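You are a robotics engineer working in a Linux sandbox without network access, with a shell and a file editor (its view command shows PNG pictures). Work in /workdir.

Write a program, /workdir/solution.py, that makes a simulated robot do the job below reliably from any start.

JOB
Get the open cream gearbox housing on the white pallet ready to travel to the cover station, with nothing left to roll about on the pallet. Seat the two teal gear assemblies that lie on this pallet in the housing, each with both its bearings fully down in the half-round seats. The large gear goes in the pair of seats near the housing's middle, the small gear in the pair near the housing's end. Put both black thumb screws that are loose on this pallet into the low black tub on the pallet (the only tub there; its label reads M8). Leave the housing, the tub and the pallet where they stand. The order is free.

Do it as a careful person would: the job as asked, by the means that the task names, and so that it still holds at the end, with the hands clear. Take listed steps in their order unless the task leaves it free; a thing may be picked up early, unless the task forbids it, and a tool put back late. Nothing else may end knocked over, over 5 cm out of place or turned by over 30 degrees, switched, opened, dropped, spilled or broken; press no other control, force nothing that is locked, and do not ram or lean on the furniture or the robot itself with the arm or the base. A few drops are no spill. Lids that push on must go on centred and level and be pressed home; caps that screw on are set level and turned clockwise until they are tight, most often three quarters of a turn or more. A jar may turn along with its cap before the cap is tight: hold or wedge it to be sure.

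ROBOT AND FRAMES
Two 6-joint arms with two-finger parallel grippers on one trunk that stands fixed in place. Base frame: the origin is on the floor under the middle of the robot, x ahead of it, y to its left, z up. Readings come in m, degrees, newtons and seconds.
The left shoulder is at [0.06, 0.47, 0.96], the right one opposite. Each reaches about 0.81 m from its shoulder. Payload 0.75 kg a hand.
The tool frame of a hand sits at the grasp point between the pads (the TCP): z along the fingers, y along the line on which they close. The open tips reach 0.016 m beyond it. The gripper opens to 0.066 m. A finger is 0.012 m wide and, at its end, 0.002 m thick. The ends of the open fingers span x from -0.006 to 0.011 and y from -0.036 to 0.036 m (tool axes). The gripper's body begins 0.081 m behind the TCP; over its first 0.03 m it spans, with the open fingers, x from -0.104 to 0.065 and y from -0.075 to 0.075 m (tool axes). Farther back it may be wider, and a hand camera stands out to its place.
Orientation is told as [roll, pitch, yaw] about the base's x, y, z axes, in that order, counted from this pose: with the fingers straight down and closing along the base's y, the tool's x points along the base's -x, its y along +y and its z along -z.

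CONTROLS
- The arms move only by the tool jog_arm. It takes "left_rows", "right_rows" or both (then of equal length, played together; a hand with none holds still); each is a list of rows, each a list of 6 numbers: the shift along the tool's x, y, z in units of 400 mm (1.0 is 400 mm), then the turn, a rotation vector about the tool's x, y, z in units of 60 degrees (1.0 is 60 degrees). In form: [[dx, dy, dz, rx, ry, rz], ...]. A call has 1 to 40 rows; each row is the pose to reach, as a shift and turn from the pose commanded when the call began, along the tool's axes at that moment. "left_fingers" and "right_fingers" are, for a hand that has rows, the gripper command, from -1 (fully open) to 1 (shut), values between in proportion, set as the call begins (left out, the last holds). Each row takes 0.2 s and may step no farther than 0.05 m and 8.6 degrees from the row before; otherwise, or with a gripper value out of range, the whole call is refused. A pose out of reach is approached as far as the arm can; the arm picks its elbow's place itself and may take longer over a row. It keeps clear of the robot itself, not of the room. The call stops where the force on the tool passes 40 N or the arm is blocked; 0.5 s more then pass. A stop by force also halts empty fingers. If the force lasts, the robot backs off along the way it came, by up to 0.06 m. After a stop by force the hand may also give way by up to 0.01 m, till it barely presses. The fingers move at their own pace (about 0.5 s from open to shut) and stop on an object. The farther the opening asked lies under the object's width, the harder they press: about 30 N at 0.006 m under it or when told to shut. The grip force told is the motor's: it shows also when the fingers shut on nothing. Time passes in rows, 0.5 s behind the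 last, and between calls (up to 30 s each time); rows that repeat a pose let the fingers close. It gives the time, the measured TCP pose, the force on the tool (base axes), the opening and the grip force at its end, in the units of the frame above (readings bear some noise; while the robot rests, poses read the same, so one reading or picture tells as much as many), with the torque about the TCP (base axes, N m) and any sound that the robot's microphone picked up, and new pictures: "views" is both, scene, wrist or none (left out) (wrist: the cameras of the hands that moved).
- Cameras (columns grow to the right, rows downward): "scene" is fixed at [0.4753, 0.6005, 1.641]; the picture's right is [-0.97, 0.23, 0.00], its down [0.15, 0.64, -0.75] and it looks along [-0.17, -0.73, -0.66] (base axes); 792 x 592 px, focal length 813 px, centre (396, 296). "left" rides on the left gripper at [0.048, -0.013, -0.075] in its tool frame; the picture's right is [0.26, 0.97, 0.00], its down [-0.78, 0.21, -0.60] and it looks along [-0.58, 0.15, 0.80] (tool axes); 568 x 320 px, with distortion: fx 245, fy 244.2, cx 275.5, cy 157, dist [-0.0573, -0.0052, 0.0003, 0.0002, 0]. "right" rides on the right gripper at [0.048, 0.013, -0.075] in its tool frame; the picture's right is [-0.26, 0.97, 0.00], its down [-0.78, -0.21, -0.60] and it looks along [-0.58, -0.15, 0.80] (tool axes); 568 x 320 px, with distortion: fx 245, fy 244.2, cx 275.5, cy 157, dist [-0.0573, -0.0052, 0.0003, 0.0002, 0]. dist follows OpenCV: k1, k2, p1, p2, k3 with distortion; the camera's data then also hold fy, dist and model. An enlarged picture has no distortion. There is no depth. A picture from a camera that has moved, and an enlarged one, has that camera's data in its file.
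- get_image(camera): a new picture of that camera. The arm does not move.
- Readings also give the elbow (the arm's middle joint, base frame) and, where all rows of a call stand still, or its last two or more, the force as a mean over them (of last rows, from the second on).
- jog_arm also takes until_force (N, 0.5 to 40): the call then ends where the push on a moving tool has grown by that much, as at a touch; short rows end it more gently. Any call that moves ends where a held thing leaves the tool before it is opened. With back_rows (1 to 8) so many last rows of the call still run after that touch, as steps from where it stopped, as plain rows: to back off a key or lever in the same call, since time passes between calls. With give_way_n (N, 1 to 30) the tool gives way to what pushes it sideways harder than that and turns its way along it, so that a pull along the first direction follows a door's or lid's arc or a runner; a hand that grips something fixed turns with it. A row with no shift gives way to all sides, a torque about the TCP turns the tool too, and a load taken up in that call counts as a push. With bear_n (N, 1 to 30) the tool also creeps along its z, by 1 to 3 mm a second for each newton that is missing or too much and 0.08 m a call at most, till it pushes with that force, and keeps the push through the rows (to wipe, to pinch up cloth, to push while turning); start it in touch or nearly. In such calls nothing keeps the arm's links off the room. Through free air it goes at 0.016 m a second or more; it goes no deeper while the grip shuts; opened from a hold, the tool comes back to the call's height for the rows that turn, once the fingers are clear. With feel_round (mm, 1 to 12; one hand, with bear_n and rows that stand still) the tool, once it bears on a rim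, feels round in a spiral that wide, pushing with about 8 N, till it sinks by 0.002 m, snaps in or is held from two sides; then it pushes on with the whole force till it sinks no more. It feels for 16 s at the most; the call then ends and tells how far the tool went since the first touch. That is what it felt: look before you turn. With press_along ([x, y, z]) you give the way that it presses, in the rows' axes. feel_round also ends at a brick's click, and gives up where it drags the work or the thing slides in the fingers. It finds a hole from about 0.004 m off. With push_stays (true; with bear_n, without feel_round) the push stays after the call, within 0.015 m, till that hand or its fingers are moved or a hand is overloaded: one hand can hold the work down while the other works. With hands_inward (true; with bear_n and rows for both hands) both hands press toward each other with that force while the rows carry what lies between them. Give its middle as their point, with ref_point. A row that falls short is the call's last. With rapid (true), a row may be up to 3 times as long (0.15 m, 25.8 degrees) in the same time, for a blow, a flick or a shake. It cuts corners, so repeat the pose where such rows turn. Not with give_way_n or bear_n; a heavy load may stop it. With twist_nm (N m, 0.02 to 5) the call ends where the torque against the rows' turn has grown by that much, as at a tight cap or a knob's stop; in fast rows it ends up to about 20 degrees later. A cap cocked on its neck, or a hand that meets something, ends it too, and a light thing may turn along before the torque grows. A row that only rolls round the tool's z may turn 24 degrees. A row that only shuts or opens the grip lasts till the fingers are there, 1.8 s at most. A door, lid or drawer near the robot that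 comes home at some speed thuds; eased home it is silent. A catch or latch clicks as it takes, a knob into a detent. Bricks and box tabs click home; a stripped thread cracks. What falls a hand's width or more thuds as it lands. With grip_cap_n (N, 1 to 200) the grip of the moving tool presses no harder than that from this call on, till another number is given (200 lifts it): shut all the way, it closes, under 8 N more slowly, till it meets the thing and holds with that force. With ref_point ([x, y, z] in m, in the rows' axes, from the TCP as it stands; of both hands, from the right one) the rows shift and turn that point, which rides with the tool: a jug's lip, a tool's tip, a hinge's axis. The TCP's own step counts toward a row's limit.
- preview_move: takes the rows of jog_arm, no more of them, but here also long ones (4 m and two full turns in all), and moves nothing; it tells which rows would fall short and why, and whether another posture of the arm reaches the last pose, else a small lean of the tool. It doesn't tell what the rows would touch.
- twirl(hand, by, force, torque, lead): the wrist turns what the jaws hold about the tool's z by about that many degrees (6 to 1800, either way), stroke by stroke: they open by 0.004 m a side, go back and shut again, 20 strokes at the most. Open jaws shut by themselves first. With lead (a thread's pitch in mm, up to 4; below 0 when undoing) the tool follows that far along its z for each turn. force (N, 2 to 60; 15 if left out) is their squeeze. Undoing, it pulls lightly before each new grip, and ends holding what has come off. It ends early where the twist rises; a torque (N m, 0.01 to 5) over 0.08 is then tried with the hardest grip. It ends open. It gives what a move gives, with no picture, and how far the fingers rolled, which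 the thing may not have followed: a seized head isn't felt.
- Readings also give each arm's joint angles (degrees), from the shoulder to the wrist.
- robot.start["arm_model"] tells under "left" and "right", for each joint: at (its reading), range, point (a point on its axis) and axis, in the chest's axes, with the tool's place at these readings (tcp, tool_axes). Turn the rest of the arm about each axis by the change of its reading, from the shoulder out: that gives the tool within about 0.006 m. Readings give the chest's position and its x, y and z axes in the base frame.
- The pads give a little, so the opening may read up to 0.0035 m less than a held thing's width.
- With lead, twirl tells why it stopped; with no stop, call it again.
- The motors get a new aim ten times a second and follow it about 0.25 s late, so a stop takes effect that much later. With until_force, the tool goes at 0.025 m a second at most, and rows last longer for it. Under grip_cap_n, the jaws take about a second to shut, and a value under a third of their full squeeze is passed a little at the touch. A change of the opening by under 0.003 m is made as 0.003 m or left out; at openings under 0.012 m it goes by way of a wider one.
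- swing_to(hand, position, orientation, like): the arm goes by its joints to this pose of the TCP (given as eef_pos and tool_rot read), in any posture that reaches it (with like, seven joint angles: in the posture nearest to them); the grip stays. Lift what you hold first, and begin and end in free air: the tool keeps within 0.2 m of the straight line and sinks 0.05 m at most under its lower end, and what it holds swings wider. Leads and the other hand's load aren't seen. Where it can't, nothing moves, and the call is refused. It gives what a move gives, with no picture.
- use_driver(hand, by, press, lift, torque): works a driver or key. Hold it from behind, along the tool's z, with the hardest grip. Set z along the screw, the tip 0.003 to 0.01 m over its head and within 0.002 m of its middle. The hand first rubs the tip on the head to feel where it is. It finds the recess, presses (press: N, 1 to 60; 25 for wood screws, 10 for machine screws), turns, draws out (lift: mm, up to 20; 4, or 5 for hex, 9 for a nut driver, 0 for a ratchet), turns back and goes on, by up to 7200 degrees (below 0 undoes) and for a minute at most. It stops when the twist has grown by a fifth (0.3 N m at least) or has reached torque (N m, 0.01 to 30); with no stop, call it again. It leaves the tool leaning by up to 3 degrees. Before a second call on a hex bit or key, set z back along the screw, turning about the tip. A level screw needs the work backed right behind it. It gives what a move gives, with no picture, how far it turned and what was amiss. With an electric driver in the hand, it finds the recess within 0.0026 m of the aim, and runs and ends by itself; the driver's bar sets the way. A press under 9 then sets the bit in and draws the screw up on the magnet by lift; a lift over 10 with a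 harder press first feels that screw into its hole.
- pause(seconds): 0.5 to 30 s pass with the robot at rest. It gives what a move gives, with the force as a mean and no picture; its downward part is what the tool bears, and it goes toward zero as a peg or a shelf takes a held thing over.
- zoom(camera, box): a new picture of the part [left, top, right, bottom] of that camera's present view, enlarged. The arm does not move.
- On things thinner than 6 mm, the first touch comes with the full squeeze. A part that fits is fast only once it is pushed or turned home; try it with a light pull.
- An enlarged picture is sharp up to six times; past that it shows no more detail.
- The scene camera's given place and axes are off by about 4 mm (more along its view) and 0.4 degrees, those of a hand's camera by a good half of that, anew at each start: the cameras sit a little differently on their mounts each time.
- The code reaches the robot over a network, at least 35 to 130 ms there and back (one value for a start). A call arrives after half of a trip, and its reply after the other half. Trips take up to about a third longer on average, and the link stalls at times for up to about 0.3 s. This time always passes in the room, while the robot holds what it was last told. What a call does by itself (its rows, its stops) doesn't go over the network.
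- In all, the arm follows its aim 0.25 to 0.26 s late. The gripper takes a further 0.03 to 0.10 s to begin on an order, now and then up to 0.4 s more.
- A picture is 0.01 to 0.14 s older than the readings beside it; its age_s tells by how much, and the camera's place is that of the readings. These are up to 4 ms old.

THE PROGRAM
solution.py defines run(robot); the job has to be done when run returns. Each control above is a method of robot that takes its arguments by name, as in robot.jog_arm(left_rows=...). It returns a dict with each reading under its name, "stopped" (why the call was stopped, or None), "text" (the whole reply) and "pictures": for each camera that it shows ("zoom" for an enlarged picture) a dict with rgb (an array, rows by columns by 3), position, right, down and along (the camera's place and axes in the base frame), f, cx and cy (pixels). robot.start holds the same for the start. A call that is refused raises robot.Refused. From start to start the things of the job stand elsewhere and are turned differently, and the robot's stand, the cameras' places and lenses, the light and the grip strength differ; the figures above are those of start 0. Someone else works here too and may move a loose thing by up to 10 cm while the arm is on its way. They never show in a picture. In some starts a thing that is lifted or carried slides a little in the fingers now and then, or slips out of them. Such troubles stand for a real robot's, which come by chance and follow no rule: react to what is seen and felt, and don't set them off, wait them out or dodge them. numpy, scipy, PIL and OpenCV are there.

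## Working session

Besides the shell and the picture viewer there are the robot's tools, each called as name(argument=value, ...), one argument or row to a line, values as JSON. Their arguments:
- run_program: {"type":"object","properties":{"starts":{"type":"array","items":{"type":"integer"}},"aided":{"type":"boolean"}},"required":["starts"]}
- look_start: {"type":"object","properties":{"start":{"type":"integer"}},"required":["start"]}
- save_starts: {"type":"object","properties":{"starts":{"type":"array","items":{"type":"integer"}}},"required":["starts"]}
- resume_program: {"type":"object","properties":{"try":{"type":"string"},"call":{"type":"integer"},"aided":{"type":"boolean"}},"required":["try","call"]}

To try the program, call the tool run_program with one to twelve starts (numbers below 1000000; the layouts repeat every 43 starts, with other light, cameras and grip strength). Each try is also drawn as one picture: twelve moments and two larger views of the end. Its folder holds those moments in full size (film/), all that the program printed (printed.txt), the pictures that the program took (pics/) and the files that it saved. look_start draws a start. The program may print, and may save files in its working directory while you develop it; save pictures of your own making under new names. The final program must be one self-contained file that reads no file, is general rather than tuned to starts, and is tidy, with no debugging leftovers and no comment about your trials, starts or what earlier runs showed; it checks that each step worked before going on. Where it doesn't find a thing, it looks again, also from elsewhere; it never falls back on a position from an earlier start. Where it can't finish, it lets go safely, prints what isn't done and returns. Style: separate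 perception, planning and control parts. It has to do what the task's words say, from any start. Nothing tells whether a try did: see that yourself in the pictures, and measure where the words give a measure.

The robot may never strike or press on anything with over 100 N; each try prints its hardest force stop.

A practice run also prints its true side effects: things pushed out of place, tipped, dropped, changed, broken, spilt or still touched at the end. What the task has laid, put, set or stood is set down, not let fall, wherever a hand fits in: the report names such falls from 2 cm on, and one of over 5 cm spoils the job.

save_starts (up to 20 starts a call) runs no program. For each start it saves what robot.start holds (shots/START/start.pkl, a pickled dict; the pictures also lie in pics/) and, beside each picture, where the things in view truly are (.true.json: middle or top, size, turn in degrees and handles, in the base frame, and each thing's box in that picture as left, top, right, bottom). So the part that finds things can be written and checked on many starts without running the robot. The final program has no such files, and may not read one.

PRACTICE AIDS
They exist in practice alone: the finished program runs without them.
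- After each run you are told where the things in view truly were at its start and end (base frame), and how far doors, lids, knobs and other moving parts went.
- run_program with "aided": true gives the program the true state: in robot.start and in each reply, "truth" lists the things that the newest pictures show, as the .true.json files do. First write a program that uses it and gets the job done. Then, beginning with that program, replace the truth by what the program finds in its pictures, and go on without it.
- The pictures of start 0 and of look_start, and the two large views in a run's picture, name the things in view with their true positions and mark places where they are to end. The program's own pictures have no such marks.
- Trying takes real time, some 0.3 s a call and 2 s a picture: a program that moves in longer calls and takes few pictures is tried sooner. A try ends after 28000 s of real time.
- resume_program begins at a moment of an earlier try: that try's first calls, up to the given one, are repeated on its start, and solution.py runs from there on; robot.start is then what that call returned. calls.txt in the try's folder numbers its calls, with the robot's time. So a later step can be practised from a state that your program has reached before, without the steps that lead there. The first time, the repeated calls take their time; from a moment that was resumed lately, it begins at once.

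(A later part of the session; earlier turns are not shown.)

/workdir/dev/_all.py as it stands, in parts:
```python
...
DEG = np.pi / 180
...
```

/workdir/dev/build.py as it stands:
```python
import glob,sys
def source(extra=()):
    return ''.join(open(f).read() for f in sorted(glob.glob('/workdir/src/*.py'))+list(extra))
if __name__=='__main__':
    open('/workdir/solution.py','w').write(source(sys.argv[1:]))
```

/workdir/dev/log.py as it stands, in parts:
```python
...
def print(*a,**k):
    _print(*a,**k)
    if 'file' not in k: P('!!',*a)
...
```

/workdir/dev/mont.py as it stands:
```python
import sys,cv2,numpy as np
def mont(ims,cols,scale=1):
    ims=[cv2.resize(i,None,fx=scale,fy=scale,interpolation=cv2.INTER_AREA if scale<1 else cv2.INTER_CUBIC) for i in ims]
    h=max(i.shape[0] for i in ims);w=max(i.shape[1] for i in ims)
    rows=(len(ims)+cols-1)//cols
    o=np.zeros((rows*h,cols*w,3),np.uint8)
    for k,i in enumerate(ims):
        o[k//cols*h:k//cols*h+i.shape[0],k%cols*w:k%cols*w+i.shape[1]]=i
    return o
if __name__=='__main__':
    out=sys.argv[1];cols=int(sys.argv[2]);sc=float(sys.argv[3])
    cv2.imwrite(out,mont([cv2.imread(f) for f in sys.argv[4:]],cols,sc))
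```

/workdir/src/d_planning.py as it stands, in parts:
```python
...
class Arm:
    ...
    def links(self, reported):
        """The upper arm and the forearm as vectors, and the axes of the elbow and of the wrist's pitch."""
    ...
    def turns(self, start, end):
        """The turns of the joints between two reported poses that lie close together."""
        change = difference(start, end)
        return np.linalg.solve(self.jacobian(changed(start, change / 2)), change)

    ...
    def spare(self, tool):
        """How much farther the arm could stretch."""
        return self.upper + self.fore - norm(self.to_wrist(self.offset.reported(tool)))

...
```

```bash
cd /workdir && head -c 900 runs/017_start2/swing.txt; grep confirm runs/017_start2/log.txt | head -8; sed -n '/take large/,$p' runs/017_start2/log.txt | cut -c1-150 | grep -v "^look\|^find" | head -50; cat > dev/u6.py <<'EOF'
from lib import *
R,M=pickle.load(open(sys.argv[1]+'/rec.pkl','rb')); h=sys.argv[2]; lo,hi=int(sys.argv[3]),int(sys.argv[4])
np.set_printoptions(precision=2,suppress=True,linewidth=250,formatter={'float':lambda x:'%5.2f'%x})
for i,(n,s,g,e,a0,a1,L,k,load,ok,F) in enumerate(M):
    if n!=h or not lo<=i<hi: continue
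    A=ARMS[n]; u,f,hg,p=A.links(e)
    print(i,'%2d'%k,(load or '-')[:1],'ok ' if ok else 'STP','sp%3.0f'%(1000*A.spare(e)),'ask',A.turns(s,g)[1:3]/DEG,'miss',A.turns(g,e)[:3]/DEG,'lag',A.turns(e,a1)/DEG,'L',L[:,1]/DEG,L[:,2]/DEG,'T %4.1f %4.1f'%(hg@np.cross(u+f,F[:3]),hg@np.cross(f,F[:3])))
EOF
cd dev; python u6.py ../runs/017_start2 left 0 104
```

```text
0.2, 0.1, -1.1]
right_torque: [0.08, 0.08, 0.04]
right_finger_gap: 0.066
right_gripper_force: 0.1
right_joint angles: [59.6, 11.3, 0.0, 55.7, -0.1, 113.6, 59.5]
right_elbow: [0.1191, -0.3689, 1.242]
chest position: [-0.0001, -0.0, 0.96]
chest axes: [[1.0, 0.0, 0.0], [0.0, 1.0, 0.0], [0.0, 0.0, 1.0]]
4, -0.4, 4.7]
right_torque: [0.37, 0.25, 0.07]
right_finger_gap: 0.066
right_gripper_force: 0.1
right_joint angles: [-37.3, -27.7, 0.0, 103.0, 0.5, 104.7, -0.4]
right_elbow: [-0.009, -0.418, 1.2528]
chest position: [-0.0001, -0.0, 0.96]
chest axes: [[1.0, 0.0, 0.0], [0.0, 1.0, 0.0], [0.0, 0.0, 1.0]]
.2, -8.0]
right_torque: [-0.18, -0.41, -0.03]
right_finger_gap: 0.0282
right_gripper_force: 0.0
right_joint angles: [-37.5, -28.1, 0.0, 104.4, 1.8, 103.0, -2.7]
right_elbow: [-0.01, -0.4161, 1.2528]
chest position: [-0.0001, -0.0, 0.96]
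chest axes: [[1.0, 0.0, 0.0], [0.0, 1.0, 0.0], [0.0, 0.0, 1.0  confirm [-0.1 -0.3 -1.4 -0.   0.2  0.4] lag [-0.2 -0.6  0.1  0.  -0.  -0. ] t3.8
  confirm [ 1.9 -1.   0.  -0.6 -0.3 -0.4] lag [ 0.2  0.  -0.  -0.2 -0.2  0.1] t10.0
  confirm [-1.  -0.4  0.2  0.1  0.1 -0. ] lag [-0.2 -1.  -0.8 -0.1  0.3 -0.1] t88.2
  confirm [-0.5 -0.7  0.2  0.   0.   0. ] lag [-0.3 -1.1 -0.6 -0.   0.2 -0.5] t156.9
  confirm [ 0.1  0.1  0.1  0.1 -0.1  0. ] lag [-0.  -0.2 -0.1  0.2 -0.4  0.1] t211.9
  confirm [-0.6 -1.   0.2  0.   0.   0. ] lag [-0.2 -0.7 -0.3 -0.1 -0.3 -0.1] t280.4
  confirm [-1.   1.6 -0.2  1.   0.7  0.8] lag [-0.2 -0.3 -0.6  0.1 -0.  -0.2] t332.5
  confirm [-0.5  2.   0.5  0.8  0.9  0.9] lag [-0.1  0.2 -0.8  0.1  0.1 -0. ] t400.3
== take large gear left t280
  mv 32 miss [ 0.1 -1.7  1.4] 0.7deg |F| 6 sp54 gap 51.9
  mv  7 miss [ 2.1 -1.   3.4] 0.7deg |F|16 sp41 gap 51.9
  mv  4 miss [ 0.8 -1.   3.9] 0.8deg |F|28 sp30 gap 51.9
  mv  2 miss [-1.3 -0.3 -0.1] 0.3deg |F|26 sp28 gap 51.9
  settled [-1.3 -0.3 -0.1] (2, 2, 2.5)
  settled [-0.4  0.6  0.8] (2.5, 2.5, 3)
  mv  4 miss [  0.7  -1.4 -27.8] 2.2deg |F|18 sp28 gap 24.0
  mv  4 miss [  0.8   1.2 -21.1] 2.2deg |F|24 sp26 gap 23.7
  STOP row 3 ( he force on the tool passed it spare 26
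  mv  3 miss [  0.1   1.2 -20.4] 2.4deg |F| 4 sp26 gap 23.7
  STOP row 6 ( he force on the tool passed it spare 23
  mv  3 miss [ 4.1 -1.  -4.4] 0.7deg |F| 3 sp23 gap 23.7
  STOP row 4 ( he force on the tool passed it spare 24
  mv  1 miss [  0.2   0.2 -11.9] 2.4deg |F|25 sp24 gap 23.7
  STOP row 4 ( he force on the tool passed it spare 23
  mv  2 miss [ 1.3  0.1 -7.7] 1.8deg |F|15 sp23 gap 23.7
  STOP row 3 ( he force on the tool passed it spare 25
  mv  1 miss [  0.3   1.5 -16.3] 2.5deg |F|17 sp25 gap 23.7
  STOP row 5 ( he force on the tool passed it spare 24
  mv  2 miss [ 0.3 -1.7 -9.8] 2.0deg |F| 3 sp24 gap 23.7
  STOP row 3 ( he force on the tool passed it spare 24
  mv  2 miss [  0.4   1.5 -11.7] 2.5deg |F|12 sp24 gap 23.7
  STOP row 3 ( he force on the tool passed it spare 25
  mv  2 miss [ -1.1   0.6 -15.7] 2.2deg |F| 6 sp25 gap 23.7
!! Setback: the left hand was stopped on its way.
== put_back large gear left t316
== set_down large gear left t316
!! Setback: there is no room to set the large gear down.
  mv  2 miss [ 0.1 -1.6  1.9] 0.8deg |F|11 sp27 gap 23.7
  mv  2 miss [ 0.  -0.1  3.9] 0.3deg |F| 6 sp29 gap 23.7
  mv  2 miss [ 0.9 -0.4  5.8] 0.6deg |F| 6 sp30 gap 23.7
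  mv  1 miss [ 1.6 -0.3  3.8] 0.9deg |F|19 sp30 gap 23.7
  mv  2 miss [-1.9  1.8 16.2] 1.7deg |F|14 sp26 gap 37.8
  mv  3 miss [-0.8 -0.5  0.9] 0.6deg |F|26 sp27 gap 37.8
  mv 34 miss [-7.2  1.   0.7] 1.2deg |F| 6 sp188 gap 37.8
  confirm [-1.   1.6 -0.2  1.   0.7  0.8] lag [-0.2 -0.3 -0.6  0.1 -0.  -0.2] t332.5
scene 49 t332 housi 0.97/455 [ 0.1 -0.3  0.1] | tub 0.84/168 [-0.6  0.4 -0.1] | small 0.69/186 [ 0.7 -0.4  0. ] missing []
  bearings small [ 0.  -0.7 -0.1  0.  -0.6 -0.4] True
== take large gear left t332
  mv 33 miss [ -0.8  -1.1 -17.8] 1.4deg |F| 7 sp65 gap 45.9
  mv  6 miss [-0.5  0.4 -3. ] 0.9deg |F|25 sp47 gap 45.9
  mv  4 miss [ 0.6  1.3 -4.3] 1.0deg |F|19 sp35 gap 45.9
  mv  1 miss [ 0.6  0.9 -1.9] 0.8deg |F|26 sp34 gap 45.9
  mv  1 miss [ 1.2  1.9 -1.4] 0.3deg |F|10 sp34 gap 45.9
  mv  1 miss [-0.8 -0.  -1. ] 0.3deg |F| 2 sp34 gap 45.9
  settled [-1.4  0.2 -0.3] (2, 2, 2.5)
  settled [-0.5  0.7  0.3] (2.5, 2.5, 3)
  mv  4 miss [-1.8  1.1  3.8] 1.3deg |F|11 sp27 gap 23.7
== put large gear left t357
0 11 - ok  sp185 ask [-14.83 16.64] miss [ 0.16  0.75 -0.17] lag [-0.31 -0.57  0.32  0.15 -0.12 -0.53] L [ 0.00  0.00] [ 0.00  0.00] T  1.9 -2.0
31 27 - ok  sp 48 ask [60.70 -43.50] miss [-0.09 -0.06  0.22] lag [-0.06 -2.04  0.18 -0.56 -0.15  0.44] L [ 0.00  0.00] [-0.07 -0.16] T  2.1 -1.3
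32  6 - ok  sp 53 ask [ 1.99  2.39] miss [ 0.06  0.87 -0.03] lag [-0.15 -0.63  0.02 -0.50 -0.64  0.33] L [ 0.00  0.00] [-0.07 -0.16] T -2.4  1.5
33  3 - ok  sp 60 ask [ 0.53  2.73] miss [-0.08  0.69  0.44] lag [-0.01 -0.21 -0.20 -0.39 -0.13  0.30] L [-0.21 -0.48] [-0.20 -0.46] T -2.4 -2.0
34  1 - ok  sp 60 ask [-0.01  0.01] miss [-0.06  0.05  0.12] lag [ 0.03 -0.61 -0.51 -0.66 -0.21  0.68] L [-0.21 -0.48] [-0.20 -0.46] T -1.8  0.5
35  1 - ok  sp 59 ask [-0.22 -0.28] miss [ 0.15  0.22 -0.01] lag [-0.19 -2.63 -0.80  0.31  0.05 -0.26] L [-0.42 -0.48] [-0.20 -0.46] T  3.4  2.2
36  4 s ok  sp 48 ask [-0.42 -4.64] miss [-0.05  0.26  0.03] lag [-0.04 -2.88 -0.83 -0.32  0.10  0.09] L [-0.42 -0.48] [-0.22 -0.47] T  4.7  3.1
37 10 s ok  sp 33 ask [ 0.19 -6.98] miss [ 0.05  1.10 -0.45] lag [-0.24 -1.36  0.12 -0.80 -0.60  0.21] L [-0.42 -0.48] [-0.22 -0.47] T -0.4  0.4
38  6 s ok  sp 29 ask [ 2.40 -2.78] miss [-0.11  0.33  0.55] lag [-0.07 -0.61 -1.12 -0.33 -0.14 -0.20] L [-0.42 -0.48] [-0.22 -0.47] T -1.5  2.0
39  2 s ok  sp 29 ask [ 1.47 -0.29] miss [ 0.04  0.21  0.41] lag [ 0.16 -0.25 -1.44 -0.75  0.22 -0.06] L [-0.48 -0.63] [-0.84 -0.47] T -1.5  1.5
40  1 s ok  sp 28 ask [-0.01  0.02] miss [ 0.09  0.40 -0.43] lag [ 0.08 -1.04 -0.90 -1.06 -0.12  0.44] L [-0.48 -0.63] [-0.84 -0.47] T -0.1  2.0
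41  1 s ok  sp 28 ask [-0.59 -0.00] miss [-0.12  0.52 -0.16] lag [-0.07 -3.37 -0.60 -0.45 -0.26 -0.17] L [-1.00 -0.63] [-0.84 -0.47] T  5.0  2.8
42  1 s ok  sp 27 ask [-0.03  0.04] miss [-0.02  0.11 -0.29] lag [ 0.19 -3.57  0.07 -1.06 -0.02  0.29] L [-1.00 -0.63] [-0.84 -0.47] T  6.0  1.3
43 20 s ok  sp 36 ask [-0.82  4.63] miss [-0.14  0.01  0.60] lag [ 0.02 -3.11 -0.92  0.04 -0.01 -0.54] L [-0.83 -0.56] [-1.09 -1.07] T  5.6 -0.2
44  1 s ok  sp 38 ask [-0.52  2.06] miss [ 0.01  0.36 -0.51] lag [ 0.18 -3.53 -0.16 -0.74 -0.29  0.25] L [-1.18 -0.56] [-0.94 -0.71] T  5.2 -0.7
45  2 - ok  sp 34 ask [ 0.00 -2.68] miss [ 0.01 -0.17  0.04] lag [ 0.16 -2.58 -1.58 -0.12  0.62 -0.44] L [-1.18 -0.56] [-0.97 -0.72] T  4.7  2.6
46  6 - ok  sp 40 ask [-3.80  3.18] miss [ 0.11 -0.62 -0.03] lag [ 0.07 -2.54 -0.55 -0.32  0.21  0.01] L [-1.18 -0.56] [-0.97 -0.72] T  4.1  0.0
47  6 - ok  sp 33 ask [-0.97 -2.98] miss [-0.12 -0.68 -0.50] lag [-0.07 -2.45 -0.81 -0.35  0.02 -0.26] L [-1.18 -0.56] [-0.97 -0.72] T  4.0  0.7
48 31 - ok  sp180 ask [-63.85 46.30] miss [ 0.20  0.39 -1.20] lag [-0.02 -0.26 -0.12  0.16 -0.50  0.14] L [-1.18 -0.56] [-0.97 -0.72] T -2.0  0.4
72 32 - ok  sp 54 ask [64.62 -34.57] miss [-0.05  0.27 -0.44] lag [-0.14 -0.38  0.12 -0.60 -0.49  0.44] L [-1.26 -0.75] [-0.83 -0.42] T -2.4 -1.7
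73  7 - ok  sp 40 ask [ 4.59 -5.08] miss [-0.08  0.35 -1.29] lag [-0.11 -0.92  0.10 -0.58 -0.50  0.20] L [-1.26 -0.75] [-0.83 -0.42] T -2.1  0.6
74  4 - ok  sp 30 ask [ 4.47 -5.48] miss [-0.13 -0.09 -0.46] lag [-0.07 -0.25 -0.97 -0.20 -0.19 -0.36] L [-1.23 -0.68] [-0.51 -0.28] T -3.2  1.0
75  2 - ok  sp 28 ask [ 1.43 -1.53] miss [-0.05 -0.31  0.64] lag [-0.06  0.02 -1.75  0.18  0.14 -1.01] L [-1.14 -0.47] [-0.95 -0.47] T -2.9  0.9
76  4 l ok  sp 27 ask [-2.67 -0.34] miss [-0.08  2.11  0.64] lag [-0.02 -2.76 -0.71 -0.13  0.27 -0.36] L [-1.14 -0.47] [-0.95 -0.47] T  4.7  0.8
77  4 l ok  sp 25 ask [-2.11 -0.64] miss [ 0.03  1.87 -0.66] lag [ 0.19 -4.16 -0.89 -0.87  0.05 -0.05] L [-1.60 -0.47] [-0.49 -0.27] T 11.1  4.3
78  3 l STP sp 25 ask [-1.87  0.66] miss [ 0.02  1.76 -0.64] lag [ 0.00  0.00  0.00  0.00  0.00 -0.00] L [-1.60 -0.47] [-0.49 -0.27] T  0.3  0.5
79  3 l STP sp 22 ask [-1.76  0.64] miss [-0.03  1.71 -2.67] lag [ 0.00  0.00  0.00  0.00  0.00 -0.00] L [-1.60 -0.47] [-0.49 -0.27] T  1.0  0.4
80  1 l STP sp 23 ask [-1.71  2.67] miss [-0.01  1.71 -1.96] lag [ 0.00  0.00  0.00  0.00  0.00 -0.00] L [-1.60 -0.47] [-0.49 -0.27] T  0.4  2.3
81  2 l STP sp 23 ask [-1.71  1.96] miss [-0.02  1.59 -2.36] lag [ 0.00  0.00  0.00  0.00  0.00 -0.00] L [-1.60 -0.47] [-0.49 -0.27] T -0.2  1.1
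82  1 l STP sp 24 ask [-1.59  2.36] miss [ 0.01  1.66 -1.31] lag [ 0.00  0.00  0.00  0.00  0.00 -0.00] L [-1.60 -0.47] [-0.49 -0.27] T  0.1  1.5
83  2 l STP sp 24 ask [-1.66  1.31] miss [-0.13  1.64 -1.87] lag [ 0.00  0.00  0.00  0.00  0.00 -0.00] L [-1.60 -0.47] [-0.49 -0.27] T  0.4 -0.1
84  2 l STP sp 24 ask [-1.64  1.87] miss [ 0.09  1.48 -1.55] lag [ 0.00  0.00  0.00  0.00  0.00 -0.00] L [-1.60 -0.47] [-0.49 -0.27] T -0.1  1.0
85  2 l STP sp 25 ask [-1.48  1.55] miss [-0.06  1.42 -0.91] lag [ 0.00  0.00  0.00  0.00  0.00 -0.00] L [-1.60 -0.47] [-0.49 -0.27] T  0.4  0.7
86  2 l ok  sp 27 ask [ 0.15  1.25] miss [-0.01  0.04  0.03] lag [ 0.01 -0.08  0.10 -0.31 -0.24 -0.05] L [-1.60 -0.47] [-0.49 -0.29] T  1.0 -0.4
87  2 l ok  sp 28 ask [ 0.21  1.14] miss [ 0.02 -0.19 -0.24] lag [-0.00  0.12  0.36 -0.58 -0.45  0.07] L [-1.60 -0.29] [-0.42 -0.12] T -0.6 -0.8
88  2 l ok  sp 30 ask [ 0.25  1.07] miss [ 0.02 -0.26 -0.27] lag [-0.02  0.40  0.56 -0.34 -0.34  0.05] L [-1.60 -0.00] [-0.34  0.07] T -1.8 -1.3
89  1 l ok  sp 30 ask [ 0.05 -0.07] miss [ 0.12 -0.07  0.03] lag [-0.23  0.56 -0.22  0.78  0.45 -0.75] L [-1.60 -0.00] [-0.34  0.07] T -1.8  0.8
90  2 - ok  sp 26 ask [-0.35 -2.03] miss [ 0.01 -1.49 -0.32] lag [-0.23 -1.46 -0.62  0.22  0.05 -0.17] L [-1.60 -0.00] [-0.12  0.17] T  4.2  1.1
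91  3 - ok  sp 27 ask [ 1.49  0.32] miss [-0.04 -0.30  0.60] lag [-0.19  0.71 -0.03  0.05 -0.25  0.04] L [-1.51  0.21] [-0.12  0.17] T -2.7  1.0
92 34 - ok  sp188 ask [-72.68 44.82] miss [ 2.77 -0.90  0.50] lag [-0.85 -0.42 -0.57  1.40 -0.22 -1.40] L [-1.51  0.21] [-0.12  0.17] T  2.1  1.5
93 33 - ok  sp 65 ask [62.19 -34.30] miss [-0.18  1.00  1.12] lag [-0.04 -0.31 -0.55  0.16  0.13 -0.55] L [-1.81 -0.49] [-0.45 -0.61] T -2.4 -1.9
94  6 - ok  sp 46 ask [ 5.20 -7.80] miss [-0.12  0.16 -0.28] lag [-0.11 -0.45 -0.52 -0.39 -0.34  0.23] L [-1.81 -0.49] [-0.45 -0.61] T -3.1  1.3
95  4 - ok  sp 35 ask [ 4.48 -5.32] miss [-0.02  0.34 -0.35] lag [-0.20 -0.40 -0.70 -0.32 -0.25 -0.09] L [-1.91 -0.72] [-0.21 -0.51] T -1.9  0.9
96  1 - ok  sp 34 ask [ 0.04 -0.08] miss [-0.02  0.19 -0.35] lag [-0.19 -0.50 -0.46 -0.06 -0.35 -0.11] L [-1.91 -0.72] [-0.21 -0.51] T -2.3  1.5
97  1 - ok  sp 34 ask [-0.00  0.01] miss [ 0.14  0.10 -0.03] lag [ 0.10 -0.87 -0.42 -0.16  0.29 -0.20] L [-1.91 -0.72] [-0.21 -0.51] T -0.9 -1.4
98  1 - ok  sp 34 ask [ 0.00 -0.00] miss [-0.04 -0.01  0.06] lag [-0.16 -1.07 -0.52 -0.33  0.12 -0.02] L [-1.91 -0.72] [-0.21 -0.51] T  0.3 -0.0
99  4 l ok  sp 27 ask [-0.98 -3.53] miss [-0.14 -0.43 -0.43] lag [ 0.02 -3.95 -0.38 -0.73 -0.47  0.26] L [-1.62 -0.60] [ 0.09 -0.38] T  6.3  3.4
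100 14 l STP sp 26 ask [-12.22  4.47] miss [14.39 11.79 -5.01] lag [ 0.00  0.00  0.00  0.00  0.00 -0.00] L [-1.62 -0.60] [ 0.09 -0.38] T  0.5 -0.7
101 14 l STP sp 26 ask [-11.79  5.01] miss [14.57 11.67 -4.79] lag [ 0.00  0.00  0.00  0.00  0.00 -0.00] L [-1.62 -0.60] [ 0.09 -0.38] T  1.0 -0.5
102 14 l STP sp 26 ask [-11.67  4.79] miss [14.50 11.55 -4.75] lag [ 0.00  0.00  0.00  0.00  0.00 -0.00] L [-1.62 -0.60] [ 0.09 -0.38] T  0.3  0.5
103 14 l STP sp 26 ask [-11.55  4.75] miss [14.54 11.28 -4.61] lag [ 0.00  0.00  0.00  0.00  0.00 -0.00] L [-1.62 -0.60] [ 0.09 -0.38] T  0.9 -0.2
```

```bash
cd /workdir && wc -l src/*.py dev/*.py && cat src/d_planning.py
```

```text
   119 src/a_geometry.py
   385 src/b_shapes.py
   522 src/c_perception.py
   386 src/d_planning.py
   201 src/e_control.py
   291 src/f_job.py
  1904 dev/_all.py
    16 dev/aid.py
    39 dev/base.py
     5 dev/build.py
    23 dev/cal.py
    18 dev/cal2.py
    29 dev/collect.py
    17 dev/e1.py
    34 dev/e2.py
    26 dev/e3.py
   124 dev/e4.py
    26 dev/e5.py
    37 dev/e6.py
     5 dev/ed.py
    16 dev/fr.py
    32 dev/g1.py
    40 dev/lib.py
   104 dev/log.py
    12 dev/mont.py
     8 dev/mv.py
    13 dev/p1.py
    24 dev/rect.py
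    13 dev/s1.py
    41 dev/s2.py
    17 dev/sv.py
    30 dev/t1.py
    14 dev/t2.py
    10 dev/t2b.py
    17 dev/t3.py
    19 dev/t4.py
    23 dev/t5.py
    25 dev/t6.py
    10 dev/t7.py
    12 dev/t8.py
    12 dev/t9.py
    16 dev/tab.py
    11 dev/u1.py
    16 dev/u2.py
    16 dev/u3.py
    15 dev/u4.py
    21 dev/u5.py
     7 dev/u6.py
    14 dev/u7.py
    15 dev/u8.py
    23 dev/u9.py
  4853 total


# ======================================================================================
# Planning
# ======================================================================================

DOWN = np.diag([-1.0, 1.0, -1.0])  # the tool's axes with the fingers straight down
CAMERA = np.array([48, 0, -75]) * MM  # about where a hand's camera sits in the tool frame
EASY_REACH = 28 * MM  # with this much reach to spare the arm moves freely
RELAY_COST = 12.0  # what it counts against a plan to hand a thing on by setting it down
SETBACK_COST = 4.0  # and to try again what has failed before


def penalty(spare, scale):
    """A cost that is 1 where what is to spare equals the scale, and endless where nothing is."""
    return np.where(spare > 0, (scale / np.maximum(spare, 1e-9)) ** 2, np.inf)


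class Arm:
    """An arm with its elbow up and a ball wrist. Poses are true ones, unless named reported."""

    def __init__(self, name, model, chest):
        point = np.array(model["point"])
        self.name, self.offset = name, HandOffset(self.jacobian)
        self.shoulder = chest + point[1]
        self.upper, self.fore = norm(point[3] - point[1]), norm(point[5] - point[3])
        self.hand = norm(np.array(model["tcp"]) - point[5])
        self.pitch_limit, self.roll_limit = model["range"][5][1] * DEG, model["range"][6][1] * DEG
        self.setbacks = collections.Counter()  # how often this arm has failed with each shape

    def to_wrist(self, reported):
        return reported[..., :3, 3] - self.hand * reported[..., :3, 2] - self.shoulder

    def links(self, reported):
        """The upper arm and the forearm as vectors, and the axes of the elbow and of the wrist's pitch."""
        line = self.to_wrist(reported)
        length, line = np.minimum(norm(line), self.upper + self.fore - 2 * MM), unit(line)
        hinge = unit(np.cross(Z, line))
        along = (self.upper ** 2 + length ** 2 - self.fore ** 2) / (2 * length)
        upper = times(along, line) + times(np.sqrt(np.maximum(self.upper ** 2 - along ** 2, 0)), np.cross(line, hinge))
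        fore = times(length, line) - upper
        return upper, fore, hinge, unit(np.cross(fore, reported[..., :3, 2]))

    def jacobian(self, reported):
        upper, fore, hinge, pitch_axis = self.links(reported)
        hand = self.hand * reported[..., :3, 2]
        axes = np.stack(np.broadcast_arrays(Z, hinge, hinge, unit(fore), pitch_axis, unit(hand)), axis=-1)
        levers = np.stack([upper + fore + hand] * 2 + [fore + hand] + [hand] * 3, axis=-1)
        return np.concatenate([np.cross(axes, levers, axis=-2), axes], axis=-2)

    def turns(self, start, end):
        """The turns of the joints between two reported poses that lie close together."""
        change = difference(start, end)
        return np.linalg.solve(self.jacobian(changed(start, change / 2)), change)

    def after(self, start, turns):
        """The reported pose after small turns of the joints."""
        return changed(start, self.jacobian(changed(start, self.jacobian(start) @ turns / 2)) @ turns)

    def spare(self, tool):
        """How much farther the arm could stretch."""
        return self.upper + self.fore - norm(self.to_wrist(self.offset.reported(tool)))

    def strain(self, tool):
        """A cost that grows without bound as the arm nears its reach or a joint its end."""
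        reported = self.offset.reported(tool)
        _, fore, hinge, pitch_axis = self.links(reported)
        twist, pitch, roll = np.arccos(np.clip([dot(hinge, pitch_axis), dot(unit(fore), reported[..., :3, 2]),
                                                dot(pitch_axis, reported[..., :3, 1])], -1, 1))
        spare_angle = np.minimum.reduce([self.pitch_limit - pitch, pitch - 10 * DEG, self.roll_limit - roll, 120 * DEG - twist])
        return penalty(self.upper + self.fore - norm(self.to_wrist(reported)) - 4 * MM, 20 * MM) + penalty(spare_angle - 2 * DEG, 8 * DEG)

    def within_reach(self, tool, spare=9 * MM):
        """The pose, drawn level towards the shoulder if it is too far out."""
        line = self.to_wrist(self.offset.reported(tool))
        level = line * (1, 1, 0)
        limit = np.sqrt(np.maximum((self.upper + self.fore - spare) ** 2 - line[..., 2] ** 2, 0.01))
        return shifted(tool, -times(np.maximum(norm(level) - limit, 0), unit(level)))

    def heading(self, position):
        return np.arctan2(position[..., 1] - self.shoulder[1], position[..., 0] - self.shoulder[0])

    def posed(self, position, lean=(0, 0, 0), twist=0.0):
        """The tool pointing down, twisted away from the arm's own plane, then leant by a rotation vector."""
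        return pose_of(position, rotation(lean) @ rotation(times(self.heading(position) + twist, Z)) @ DOWN)

    def attitude(self, tool):
        """The position, the lean and the twist of a pose, as posed takes them."""
        lean = turn_onto(-Z, tool[:3, 2])
        twist = yaw_of(rotation(-self.heading(tool[:3, 3]) * Z) @ rotation(-lean) @ tool[:3, :3] @ DOWN)
        return np.concatenate([tool[:3, 3], lean, [twist]])

    def glide(self, start, end, step):
        """Poses along a straight line, turning the way that keeps the last joint off its ends."""
        first, last = self.attitude(start), self.attitude(end)
        length = max(norm((last - first)[:3]), 0.25 * norm((last - first)[3:]))
        path = np.linspace(first, last, 2 + int(length / step))[1:]
        spare = np.clip(min(self.spare(start), self.spare(end)), 7 * MM, EASY_REACH) - MM
        return list(self.within_reach(self.posed(path[:, :3], path[:, 3:6], path[:, 6]), spare)[:-1]) + [end]

    def straightened(self, reported, shoulder, elbow):
        """The reported pose, turned as before, with the shoulder raised and the elbow straightened by these angles."""
        upper, fore, hinge, _ = self.links(reported)
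        return shifted(reported, rotation(-shoulder * hinge) @ (upper + rotation(-elbow * hinge) @ fore) - upper - fore)

    def tack(self, start, path, tight):
        """Reported poses along a path. Where the reach to spare is tight, friction reads as a great force
        if the shoulder rises while the elbow bends; so there the two take turns, which leads above the path."""
        poses, owed = [], 0.0
        for previous, pose in zip([start] + path, path):
            shoulder, elbow = self.turns(previous, pose)[1:3]
            if self.upper + self.fore - norm(self.to_wrist(previous)) < tight and shoulder < -0.15 * DEG:
                owed += max(elbow - 0.15 * shoulder, 0)
            poses.append(self.straightened(pose, 0.35 * DEG * (owed > 0), owed))
            if owed > 4 * DEG or (owed and pose is path[-1]):
                poses += [self.straightened(pose, 0, share * owed) for share in (0.8, 0.4, 0)]
                owed = 0.0
        return poses

    def raised(self, tool, rise):
        """The pose higher up, and drawn in as it rises if it is near full stretch."""
        if rise <= 0:
            return tool
        return self.within_reach(shifted(tool, rise * Z), np.clip(self.spare(tool) + 0.3 * (rise - 30 * MM), 9 * MM, EASY_REACH))


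def clearance(points, bodies, enough=40 * MM):
    """The least room between the points and the bodies or the pallet."""
    room = min(enough, points[:, 2].min() - PALLET_TOP)
    for body in bodies:
        near = points[norm(points - body.position) < body.shape.radius + room]
        if len(near) and room > 0:
            room = min(room, body.distance(near).min())
    return room


def backed(tool, distance):
    return shifted(tool, -distance * tool[:3, 2])


def sights(arm, lens, bulk, tools, targets, things):
    """For each pose of the hand, which target points its camera sees; none where the pose is cramped."""
    seen = np.zeros((len(tools), len(targets)), bool)
    for index in np.flatnonzero(arm.strain(tools) < 3):
        tool = tools[index]
        if clearance(apply(tool, bulk.points), things) > 22 * MM:
            seen[index] = in_sight(lens.at(tool @ lens.pose), targets, bulk.screens(tool) + things)
    return seen


def plan_viewpoints(arm, lens, bulk, near, bodies, things):
    """Poses above the given one and turned like it, those first from which the camera sees most of the bodies."""
    shifts = np.stack(grid(np.arange(-100, 101, 50), np.arange(-100, 101, 50), (70, 120)), axis=1) * MM
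    tools = arm.within_reach(shifted(near, shifts), EASY_REACH + 6 * MM)
    eye = apply(near, CAMERA) + 0.1 * Z
    targets = [apply(body.pose, body.shape.edges(apply(inverse(body.pose), eye)).point[::2]) for body in bodies]
    seen = sights(arm, lens, bulk, tools, np.vstack(targets), things)
    counts = [part.sum(axis=1) for part in np.split(seen, np.cumsum([len(points) for points in targets])[:-1], axis=1)]
    worth = np.prod(counts, axis=0) ** (1 / len(bodies)) / (1 + (norm(tools[:, :3, 3] - near[:3, 3]) / 0.17) ** 2)
    return [tools[index] for index in np.argsort(-worth) if worth[index] > 0]


def plan_vantage(arm, lens, middle, spots, weights, things):
    """A pose high over the pallet from which the camera sees spots of the greatest weight, and that weight."""
    x, y, lean, twist = grid(np.arange(-210, 71, 70) * MM, np.arange(-180, 181, 90) * MM, (0, -25 * DEG), np.array([-50, 0, 50]) * DEG)
    tools = arm.within_reach(arm.posed(middle + np.stack([x, y, np.full_like(x, 0.17)], axis=1), times(lean, Y), twist), 1.5 * EASY_REACH)
    nearness = np.minimum(1, 0.3 / norm(spots - apply(tools, CAMERA)[:, None]))
    worth = (sights(arm, lens, Bulk(FULL_GAP), tools, spots, things) * nearness) @ weights
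    return tools[np.argmax(worth)], worth.max()


def plan_route(arm, start, goal, points, obstacles, lowest=0.0, margin=25 * MM):
    """Corners of the lowest path up, across and down on which the points, given in the tool frame, stay clear."""
    ends = [(end[:3, 3], clearance(apply(end, points), obstacles)) for end in (start, goal)]
    best, most = None, -np.inf
    for height in max(lowest, min(start[2, 3], goal[2, 3])) + np.arange(0, 0.22, 15 * MM):
        corners = [arm.raised(end, height - end[2, 3]) for end in (start, goal)] + [goal]
        spare = np.inf
        for pose in itertools.chain(*(arm.glide(a, b, 12 * MM) for a, b in zip([start] + corners, corners))):
            wanted = min([margin] + [room + 0.15 * norm(pose[:3, 3] - position) - 2 * MM for position, room in ends])
            spare = min(spare, clearance(apply(pose, points), obstacles) - wanted)
            if spare <= most:
                break
        else:
            best, most = corners, spare
            if spare >= 0:
                break
    return best


class Grip:
    """A tool pose for taking or leaving a body, with the body's pose in the shut hand."""

    def __init__(self, tool, hold, opening, cost):
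        self.tool, self.hold, self.opening, self.cost = tool, hold, opening, cost


def best_grip(arm, tools, holds, openings, costs, obstacles, headroom=0.0, load=None, wanted_room=7 * MM):
    """The cheapest of these grips, counting the arm's strain, the camera's slant and the room left."""
    strain = arm.strain(tools)
    if headroom:
        strain = np.maximum(strain, 0.5 * arm.strain(shifted(tools, headroom * Z)))
    costs = costs + strain + 2 * (1 + rotate(tools[:, :3, :3], unit(TIPS - CAMERA))[:, 2])
    holds, openings = np.broadcast_to(holds, tools.shape), np.broadcast_to(openings, costs.shape)
    points = {opening: Bulk(opening).points for opening in set(openings)}
    best, least = None, 60.0
    for index in np.argsort(costs):
        if costs[index] >= least:
            break
        tool, room = tools[index], np.inf
        checks = [(0, finger_points(openings[index]))] + [(back, points[openings[index]]) for back in (0, 20 * MM, 45 * MM)]
        for back, some in checks + ([] if load is None else [(0, load)]):
            room = min(room, clearance(apply(backed(tool, back), some), obstacles) + (5 * MM if some is load else back / 10))
            cost = costs[index] + penalty(room, wanted_room)
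            if cost >= least:
                break
        else:
            best, least = Grip(tool, holds[index], openings[index], cost), cost
    return best


def turning_cost(tools, present):
    """A cost for turning the hand away from the way it points now."""
    if present is None:
        return 0.0
    return 10 * (3 - np.einsum("nij,ij->n", tools[:, :3, :3], present[:3, :3]))


@functools.cache
def gear_grips(shape):
    """Grips on the two faces of the wheel of a gear that lies level: tool poses in its frame, holds, openings, swivels, costs.

    The hand leans about the shaft. A swivelled hand reaches farther; the gear then turns on the spot as the fingers shut.
    """
    side, lean, follow, radius, swivel = grid((1, -1), np.arange(-66, 67, 3) * DEG, (0.3, 0.65, 1.0), shape.grip_radii, np.arange(-32, 33, 4) * DEG)
    axes = axes_from(rotation(times(lean, X)) @ -Z, times(side, X))
    lever = times(radius, rotation(times(follow * lean, X)) @ Z)
    square = pose_of(lever - axes @ TIPS, axes)
    tools = turned(square, times(swivel, Z), lever)
    openings = np.array([46, 52, 58, 66]) * MM
    ends = [(way, np.linspace(*finger_corners(FINGER_SECTIONS[:2], way), 6).reshape(-1, 3)) for way in (-1, 1)]
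    rooms = np.array([np.min([shape.discs.distance(apply(tools, point + way * opening / 2 * Y)) for way, points in ends for point in points], axis=0)
                      for opening in openings])
    costs = (penalty(rooms.max(axis=0), 6 * MM) + (swivel / (14 * DEG)) ** 2 + ((radius - radius.min()) / (10 * MM)) ** 2
             + 0.5 * (norm(lever[:, :2]) / (15 * MM)) ** 2 + 0.3 * (1 - follow) ** 2)
    return [values[costs < 30] for values in (tools, inverse(square), openings[rooms.argmax(axis=0)], swivel, costs)]


def plan_gear_grip(arm, gear, obstacles, present=None):
    tools, holds, openings, swivels, costs = gear_grips(gear.shape)
    level = pose_of(gear.position, axes_from(gear.pose[:3, 0], Z)[:, [2, 0, 1]])
    for swivel in set(swivels) - {0}:
        points = apply(turned(level, swivel * Z), gear.shape.surface)
        costs = costs + np.where(swivels == swivel, penalty(min(body.distance(points).min() for body in obstacles), 4 * MM), 0)
    return best_grip(arm, level @ tools, holds @ inverse(level) @ gear.pose, openings, costs + turning_cost(level @ tools, present), obstacles,
                     headroom=28 * MM * (gear.position[2] > PALLET_TOP + 60 * MM))


def plan_rest(arm, shape, hold, place, obstacles, present=None):
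    """A tool pose that brings a held thing to a place, rolled about its axis, and a gear either end first."""
    end, roll = grid((0, np.pi) if shape in GEARS else (0,), np.arange(0, 360, 3) * DEG)
    tools = place @ pose_of(axes=rotation(times(end, Z)) @ rotation(times(roll, X))) @ inverse(hold)
    tools = tools[tools[:, 2, 2] < -0.35]
    costs = 0.8 * (norm((apply(tools, TIPS) - place[:3, 3])[:, :2]) / (15 * MM)) ** 2 + turning_cost(tools, present)
    return best_grip(arm, tools, hold, shape.grip_width + 12 * MM, costs, obstacles, headroom=28 * MM)


def plan_screw_grip(arm, screw, obstacles, present=None):
    """A grip across the knob, with the line between the fingers level."""
    axis = screw.pose[:3, 0]
    headings = np.arange(0, 360, 10) * DEG if abs(axis[2]) > 0.8 else np.arctan2(axis[0], -axis[1]) + np.array([0, np.pi])
    heading, lean, openings = grid(headings, np.arange(-65, 66, 5) * DEG, (46 * MM, 34 * MM))
    closing = rotation(times(heading, Z)) @ X
    axes = axes_from(rotation(times(lean, closing)) @ -Z, closing)
    tips = screw.position + 6 * MM * axes[:, :, 2]
    tips[:, 2] = np.maximum(tips[:, 2], PALLET_TOP + (3 + 5 * np.abs(np.sin(lean))) * MM)
    tools = pose_of(tips - axes @ TIPS, axes)
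    costs = 0.3 * lean ** 2 + 0.6 * (openings < 40 * MM) + turning_cost(tools, present)
    return best_grip(arm, tools, inverse(tools) @ screw.pose, openings, costs, obstacles)


def plan_drop(arm, hold, spots, obstacles, present=None):
    """A tool pose that brings a held screw as low over one of the spots as the hand has room for."""
    way, lean, flip, spot, lift = grid(np.arange(-45, 46, 15) * DEG, np.arange(0, 67, 6) * DEG, (1, -1),
                                       range(len(spots)), np.arange(3, 35, 6) * MM)
    closing = rotation(times(arm.heading(spots.mean(axis=0)) + way, Z)) @ Y
    axes = axes_from(rotation(times(-lean, closing)) @ -Z, times(flip, closing))
    screw = apply(hold, SCREW.surface)
    lowest = (axes[:, 2] @ np.vstack([screw[::3], TIPS + 5 * MM * X, TIPS - 5 * MM * X]).T).min(axis=1)
    tools = pose_of(spots[spot] - (axes @ hold[:3, 3]) * (1, 1, 0) + times(lift - lowest, Z), axes)
    fall = apply(tools, apply(hold, -8 * MM * X))[:, 2] - spots[spot, 2] - 8 * MM
    costs = (fall / (18 * MM)) ** 2 + penalty(44 * MM - fall, 4 * MM) + 0.2 * lean ** 2 + turning_cost(tools, present)
    return best_grip(arm, tools, hold, 28 * MM, costs, obstacles, headroom=15 * MM, load=screw, wanted_room=11 * MM)


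def plan_grip(arm, body, obstacles, present=None):
    return (plan_screw_grip if body.shape is SCREW else plan_gear_grip)(arm, body, obstacles, present)


class Berth:
    """A pose for a thing to rest in, given in the frame of the body that the hand sights it by."""

    def __init__(self, anchor, local):
        self.anchor, self.local = anchor, local

    @property
    def pose(self):
        return self.anchor.pose @ self.local

    def plan(self, arm, shape, hold, obstacles, present=None):
        return plan_rest(arm, shape, hold, self.pose, obstacles, present)

    def misses(self, body):
        """Where two points on a thing's axis, a gear's bearings, are from where they would be in the berth."""
        ends = np.outer((-1, 1), body.shape.span * X)
        points = apply(inverse(self.pose) @ body.pose, ends)
        return (points - ends * np.sign(points[1, 0] - points[0, 0])) @ self.pose[:3, :3].T

    def holds(self, body, aside=5 * MM, above=4 * MM):
        misses = self.misses(body)
        return bool(np.all(norm(misses[:, :2]) < aside) and np.all(np.abs(misses[:, 2]) < above))


class Floor:
    """The floor of the tub, as a place for screws."""
    SPOTS = np.stack(grid(np.arange(-45, 46, 15) * MM, np.arange(-26, 27, 13) * MM, [TUB.floor]), axis=1)

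    def __init__(self, tub):
        self.anchor = tub

    def plan(self, arm, shape, hold, obstacles, present=None):
        return plan_drop(arm, hold, apply(self.anchor.pose, self.SPOTS), obstacles, present)


def seat_of(housing, shape):
    return Berth(housing, pose_of(HOUSING.seat(shape.name)))


def berth_at(pose, anchor):
    return Berth(anchor, inverse(anchor.pose) @ pose)


def screw_stands(pallet, anchor, things):
    """Berths for a screw standing on the pallet, clear of the things."""
    spots = apply(pallet.pose, PALLET.spots(25 * MM, 20 * MM))
    room = np.min([body.distance(spots + rise * Z) for body in things for rise in (10 * MM, 45 * MM, 70 * MM)], axis=0)
    return [berth_at(shifted(SCREW.rests[0], spot * (1, 1, 0)), anchor) for spot in spots[room > 24 * MM]]


class Transfer:
    """One arm taking a body to a place."""

    def __init__(self, arm, body, place, obstacles):
        self.arm, self.body, self.place = arm, body, place
        grip = plan_grip(arm, body, obstacles)
        self.rest = grip and place.plan(arm, body.shape, grip.hold, obstacles)
        self.cost = grip.cost + self.rest.cost + SETBACK_COST * arm.setbacks[body.shape] ** 2 if self.rest else np.inf


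def plan_transfer(arms, body, place, stopovers, obstacles):
    """The next transfer on the body's cheapest way to the place, if need be by a stopover for the other arm."""
    best = min((Transfer(arm, body, place, obstacles) for arm in arms), key=lambda transfer: transfer.cost)
    for (first, second), stopover in itertools.product(itertools.permutations(arms), stopovers):
        if best.cost < RELAY_COST + 4:
            break
        transfer = Transfer(first, body, stopover, obstacles)
        transfer.cost += RELAY_COST
        if transfer.cost < best.cost:
            transfer.cost += Transfer(second, Body(body.shape, stopover.pose), place, obstacles).cost
            best = min(best, transfer, key=lambda transfer: transfer.cost)
    return best


def plan_seating(arms, housing, gears, things):
    """The next transfer for each loose gear; its cost counts what seating the other one after it will take."""
    transfers = []
    for gear in gears:
        seat, others = seat_of(housing, gear.shape), [body for body in things if body is not gear]
        stopovers = [seat_of(housing, LARGE_GEAR)] if gear.shape is SMALL_GEAR else []
        stopovers = [stopover for stopover in stopovers if not any(stopover.holds(body, 30 * MM, 40 * MM) for body in things if body.shape in GEARS)]
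        transfers.append(plan_transfer(arms, gear, seat, stopovers, others))
        for later in gears:
            if later is not gear:
                obstacles = [body for body in others if body is not later] + [Body(gear.shape, seat.pose)]
                transfers[-1].cost += min(plan_transfer(arms, later, seat_of(housing, later.shape), [], obstacles).cost, 200)
    return transfers
```

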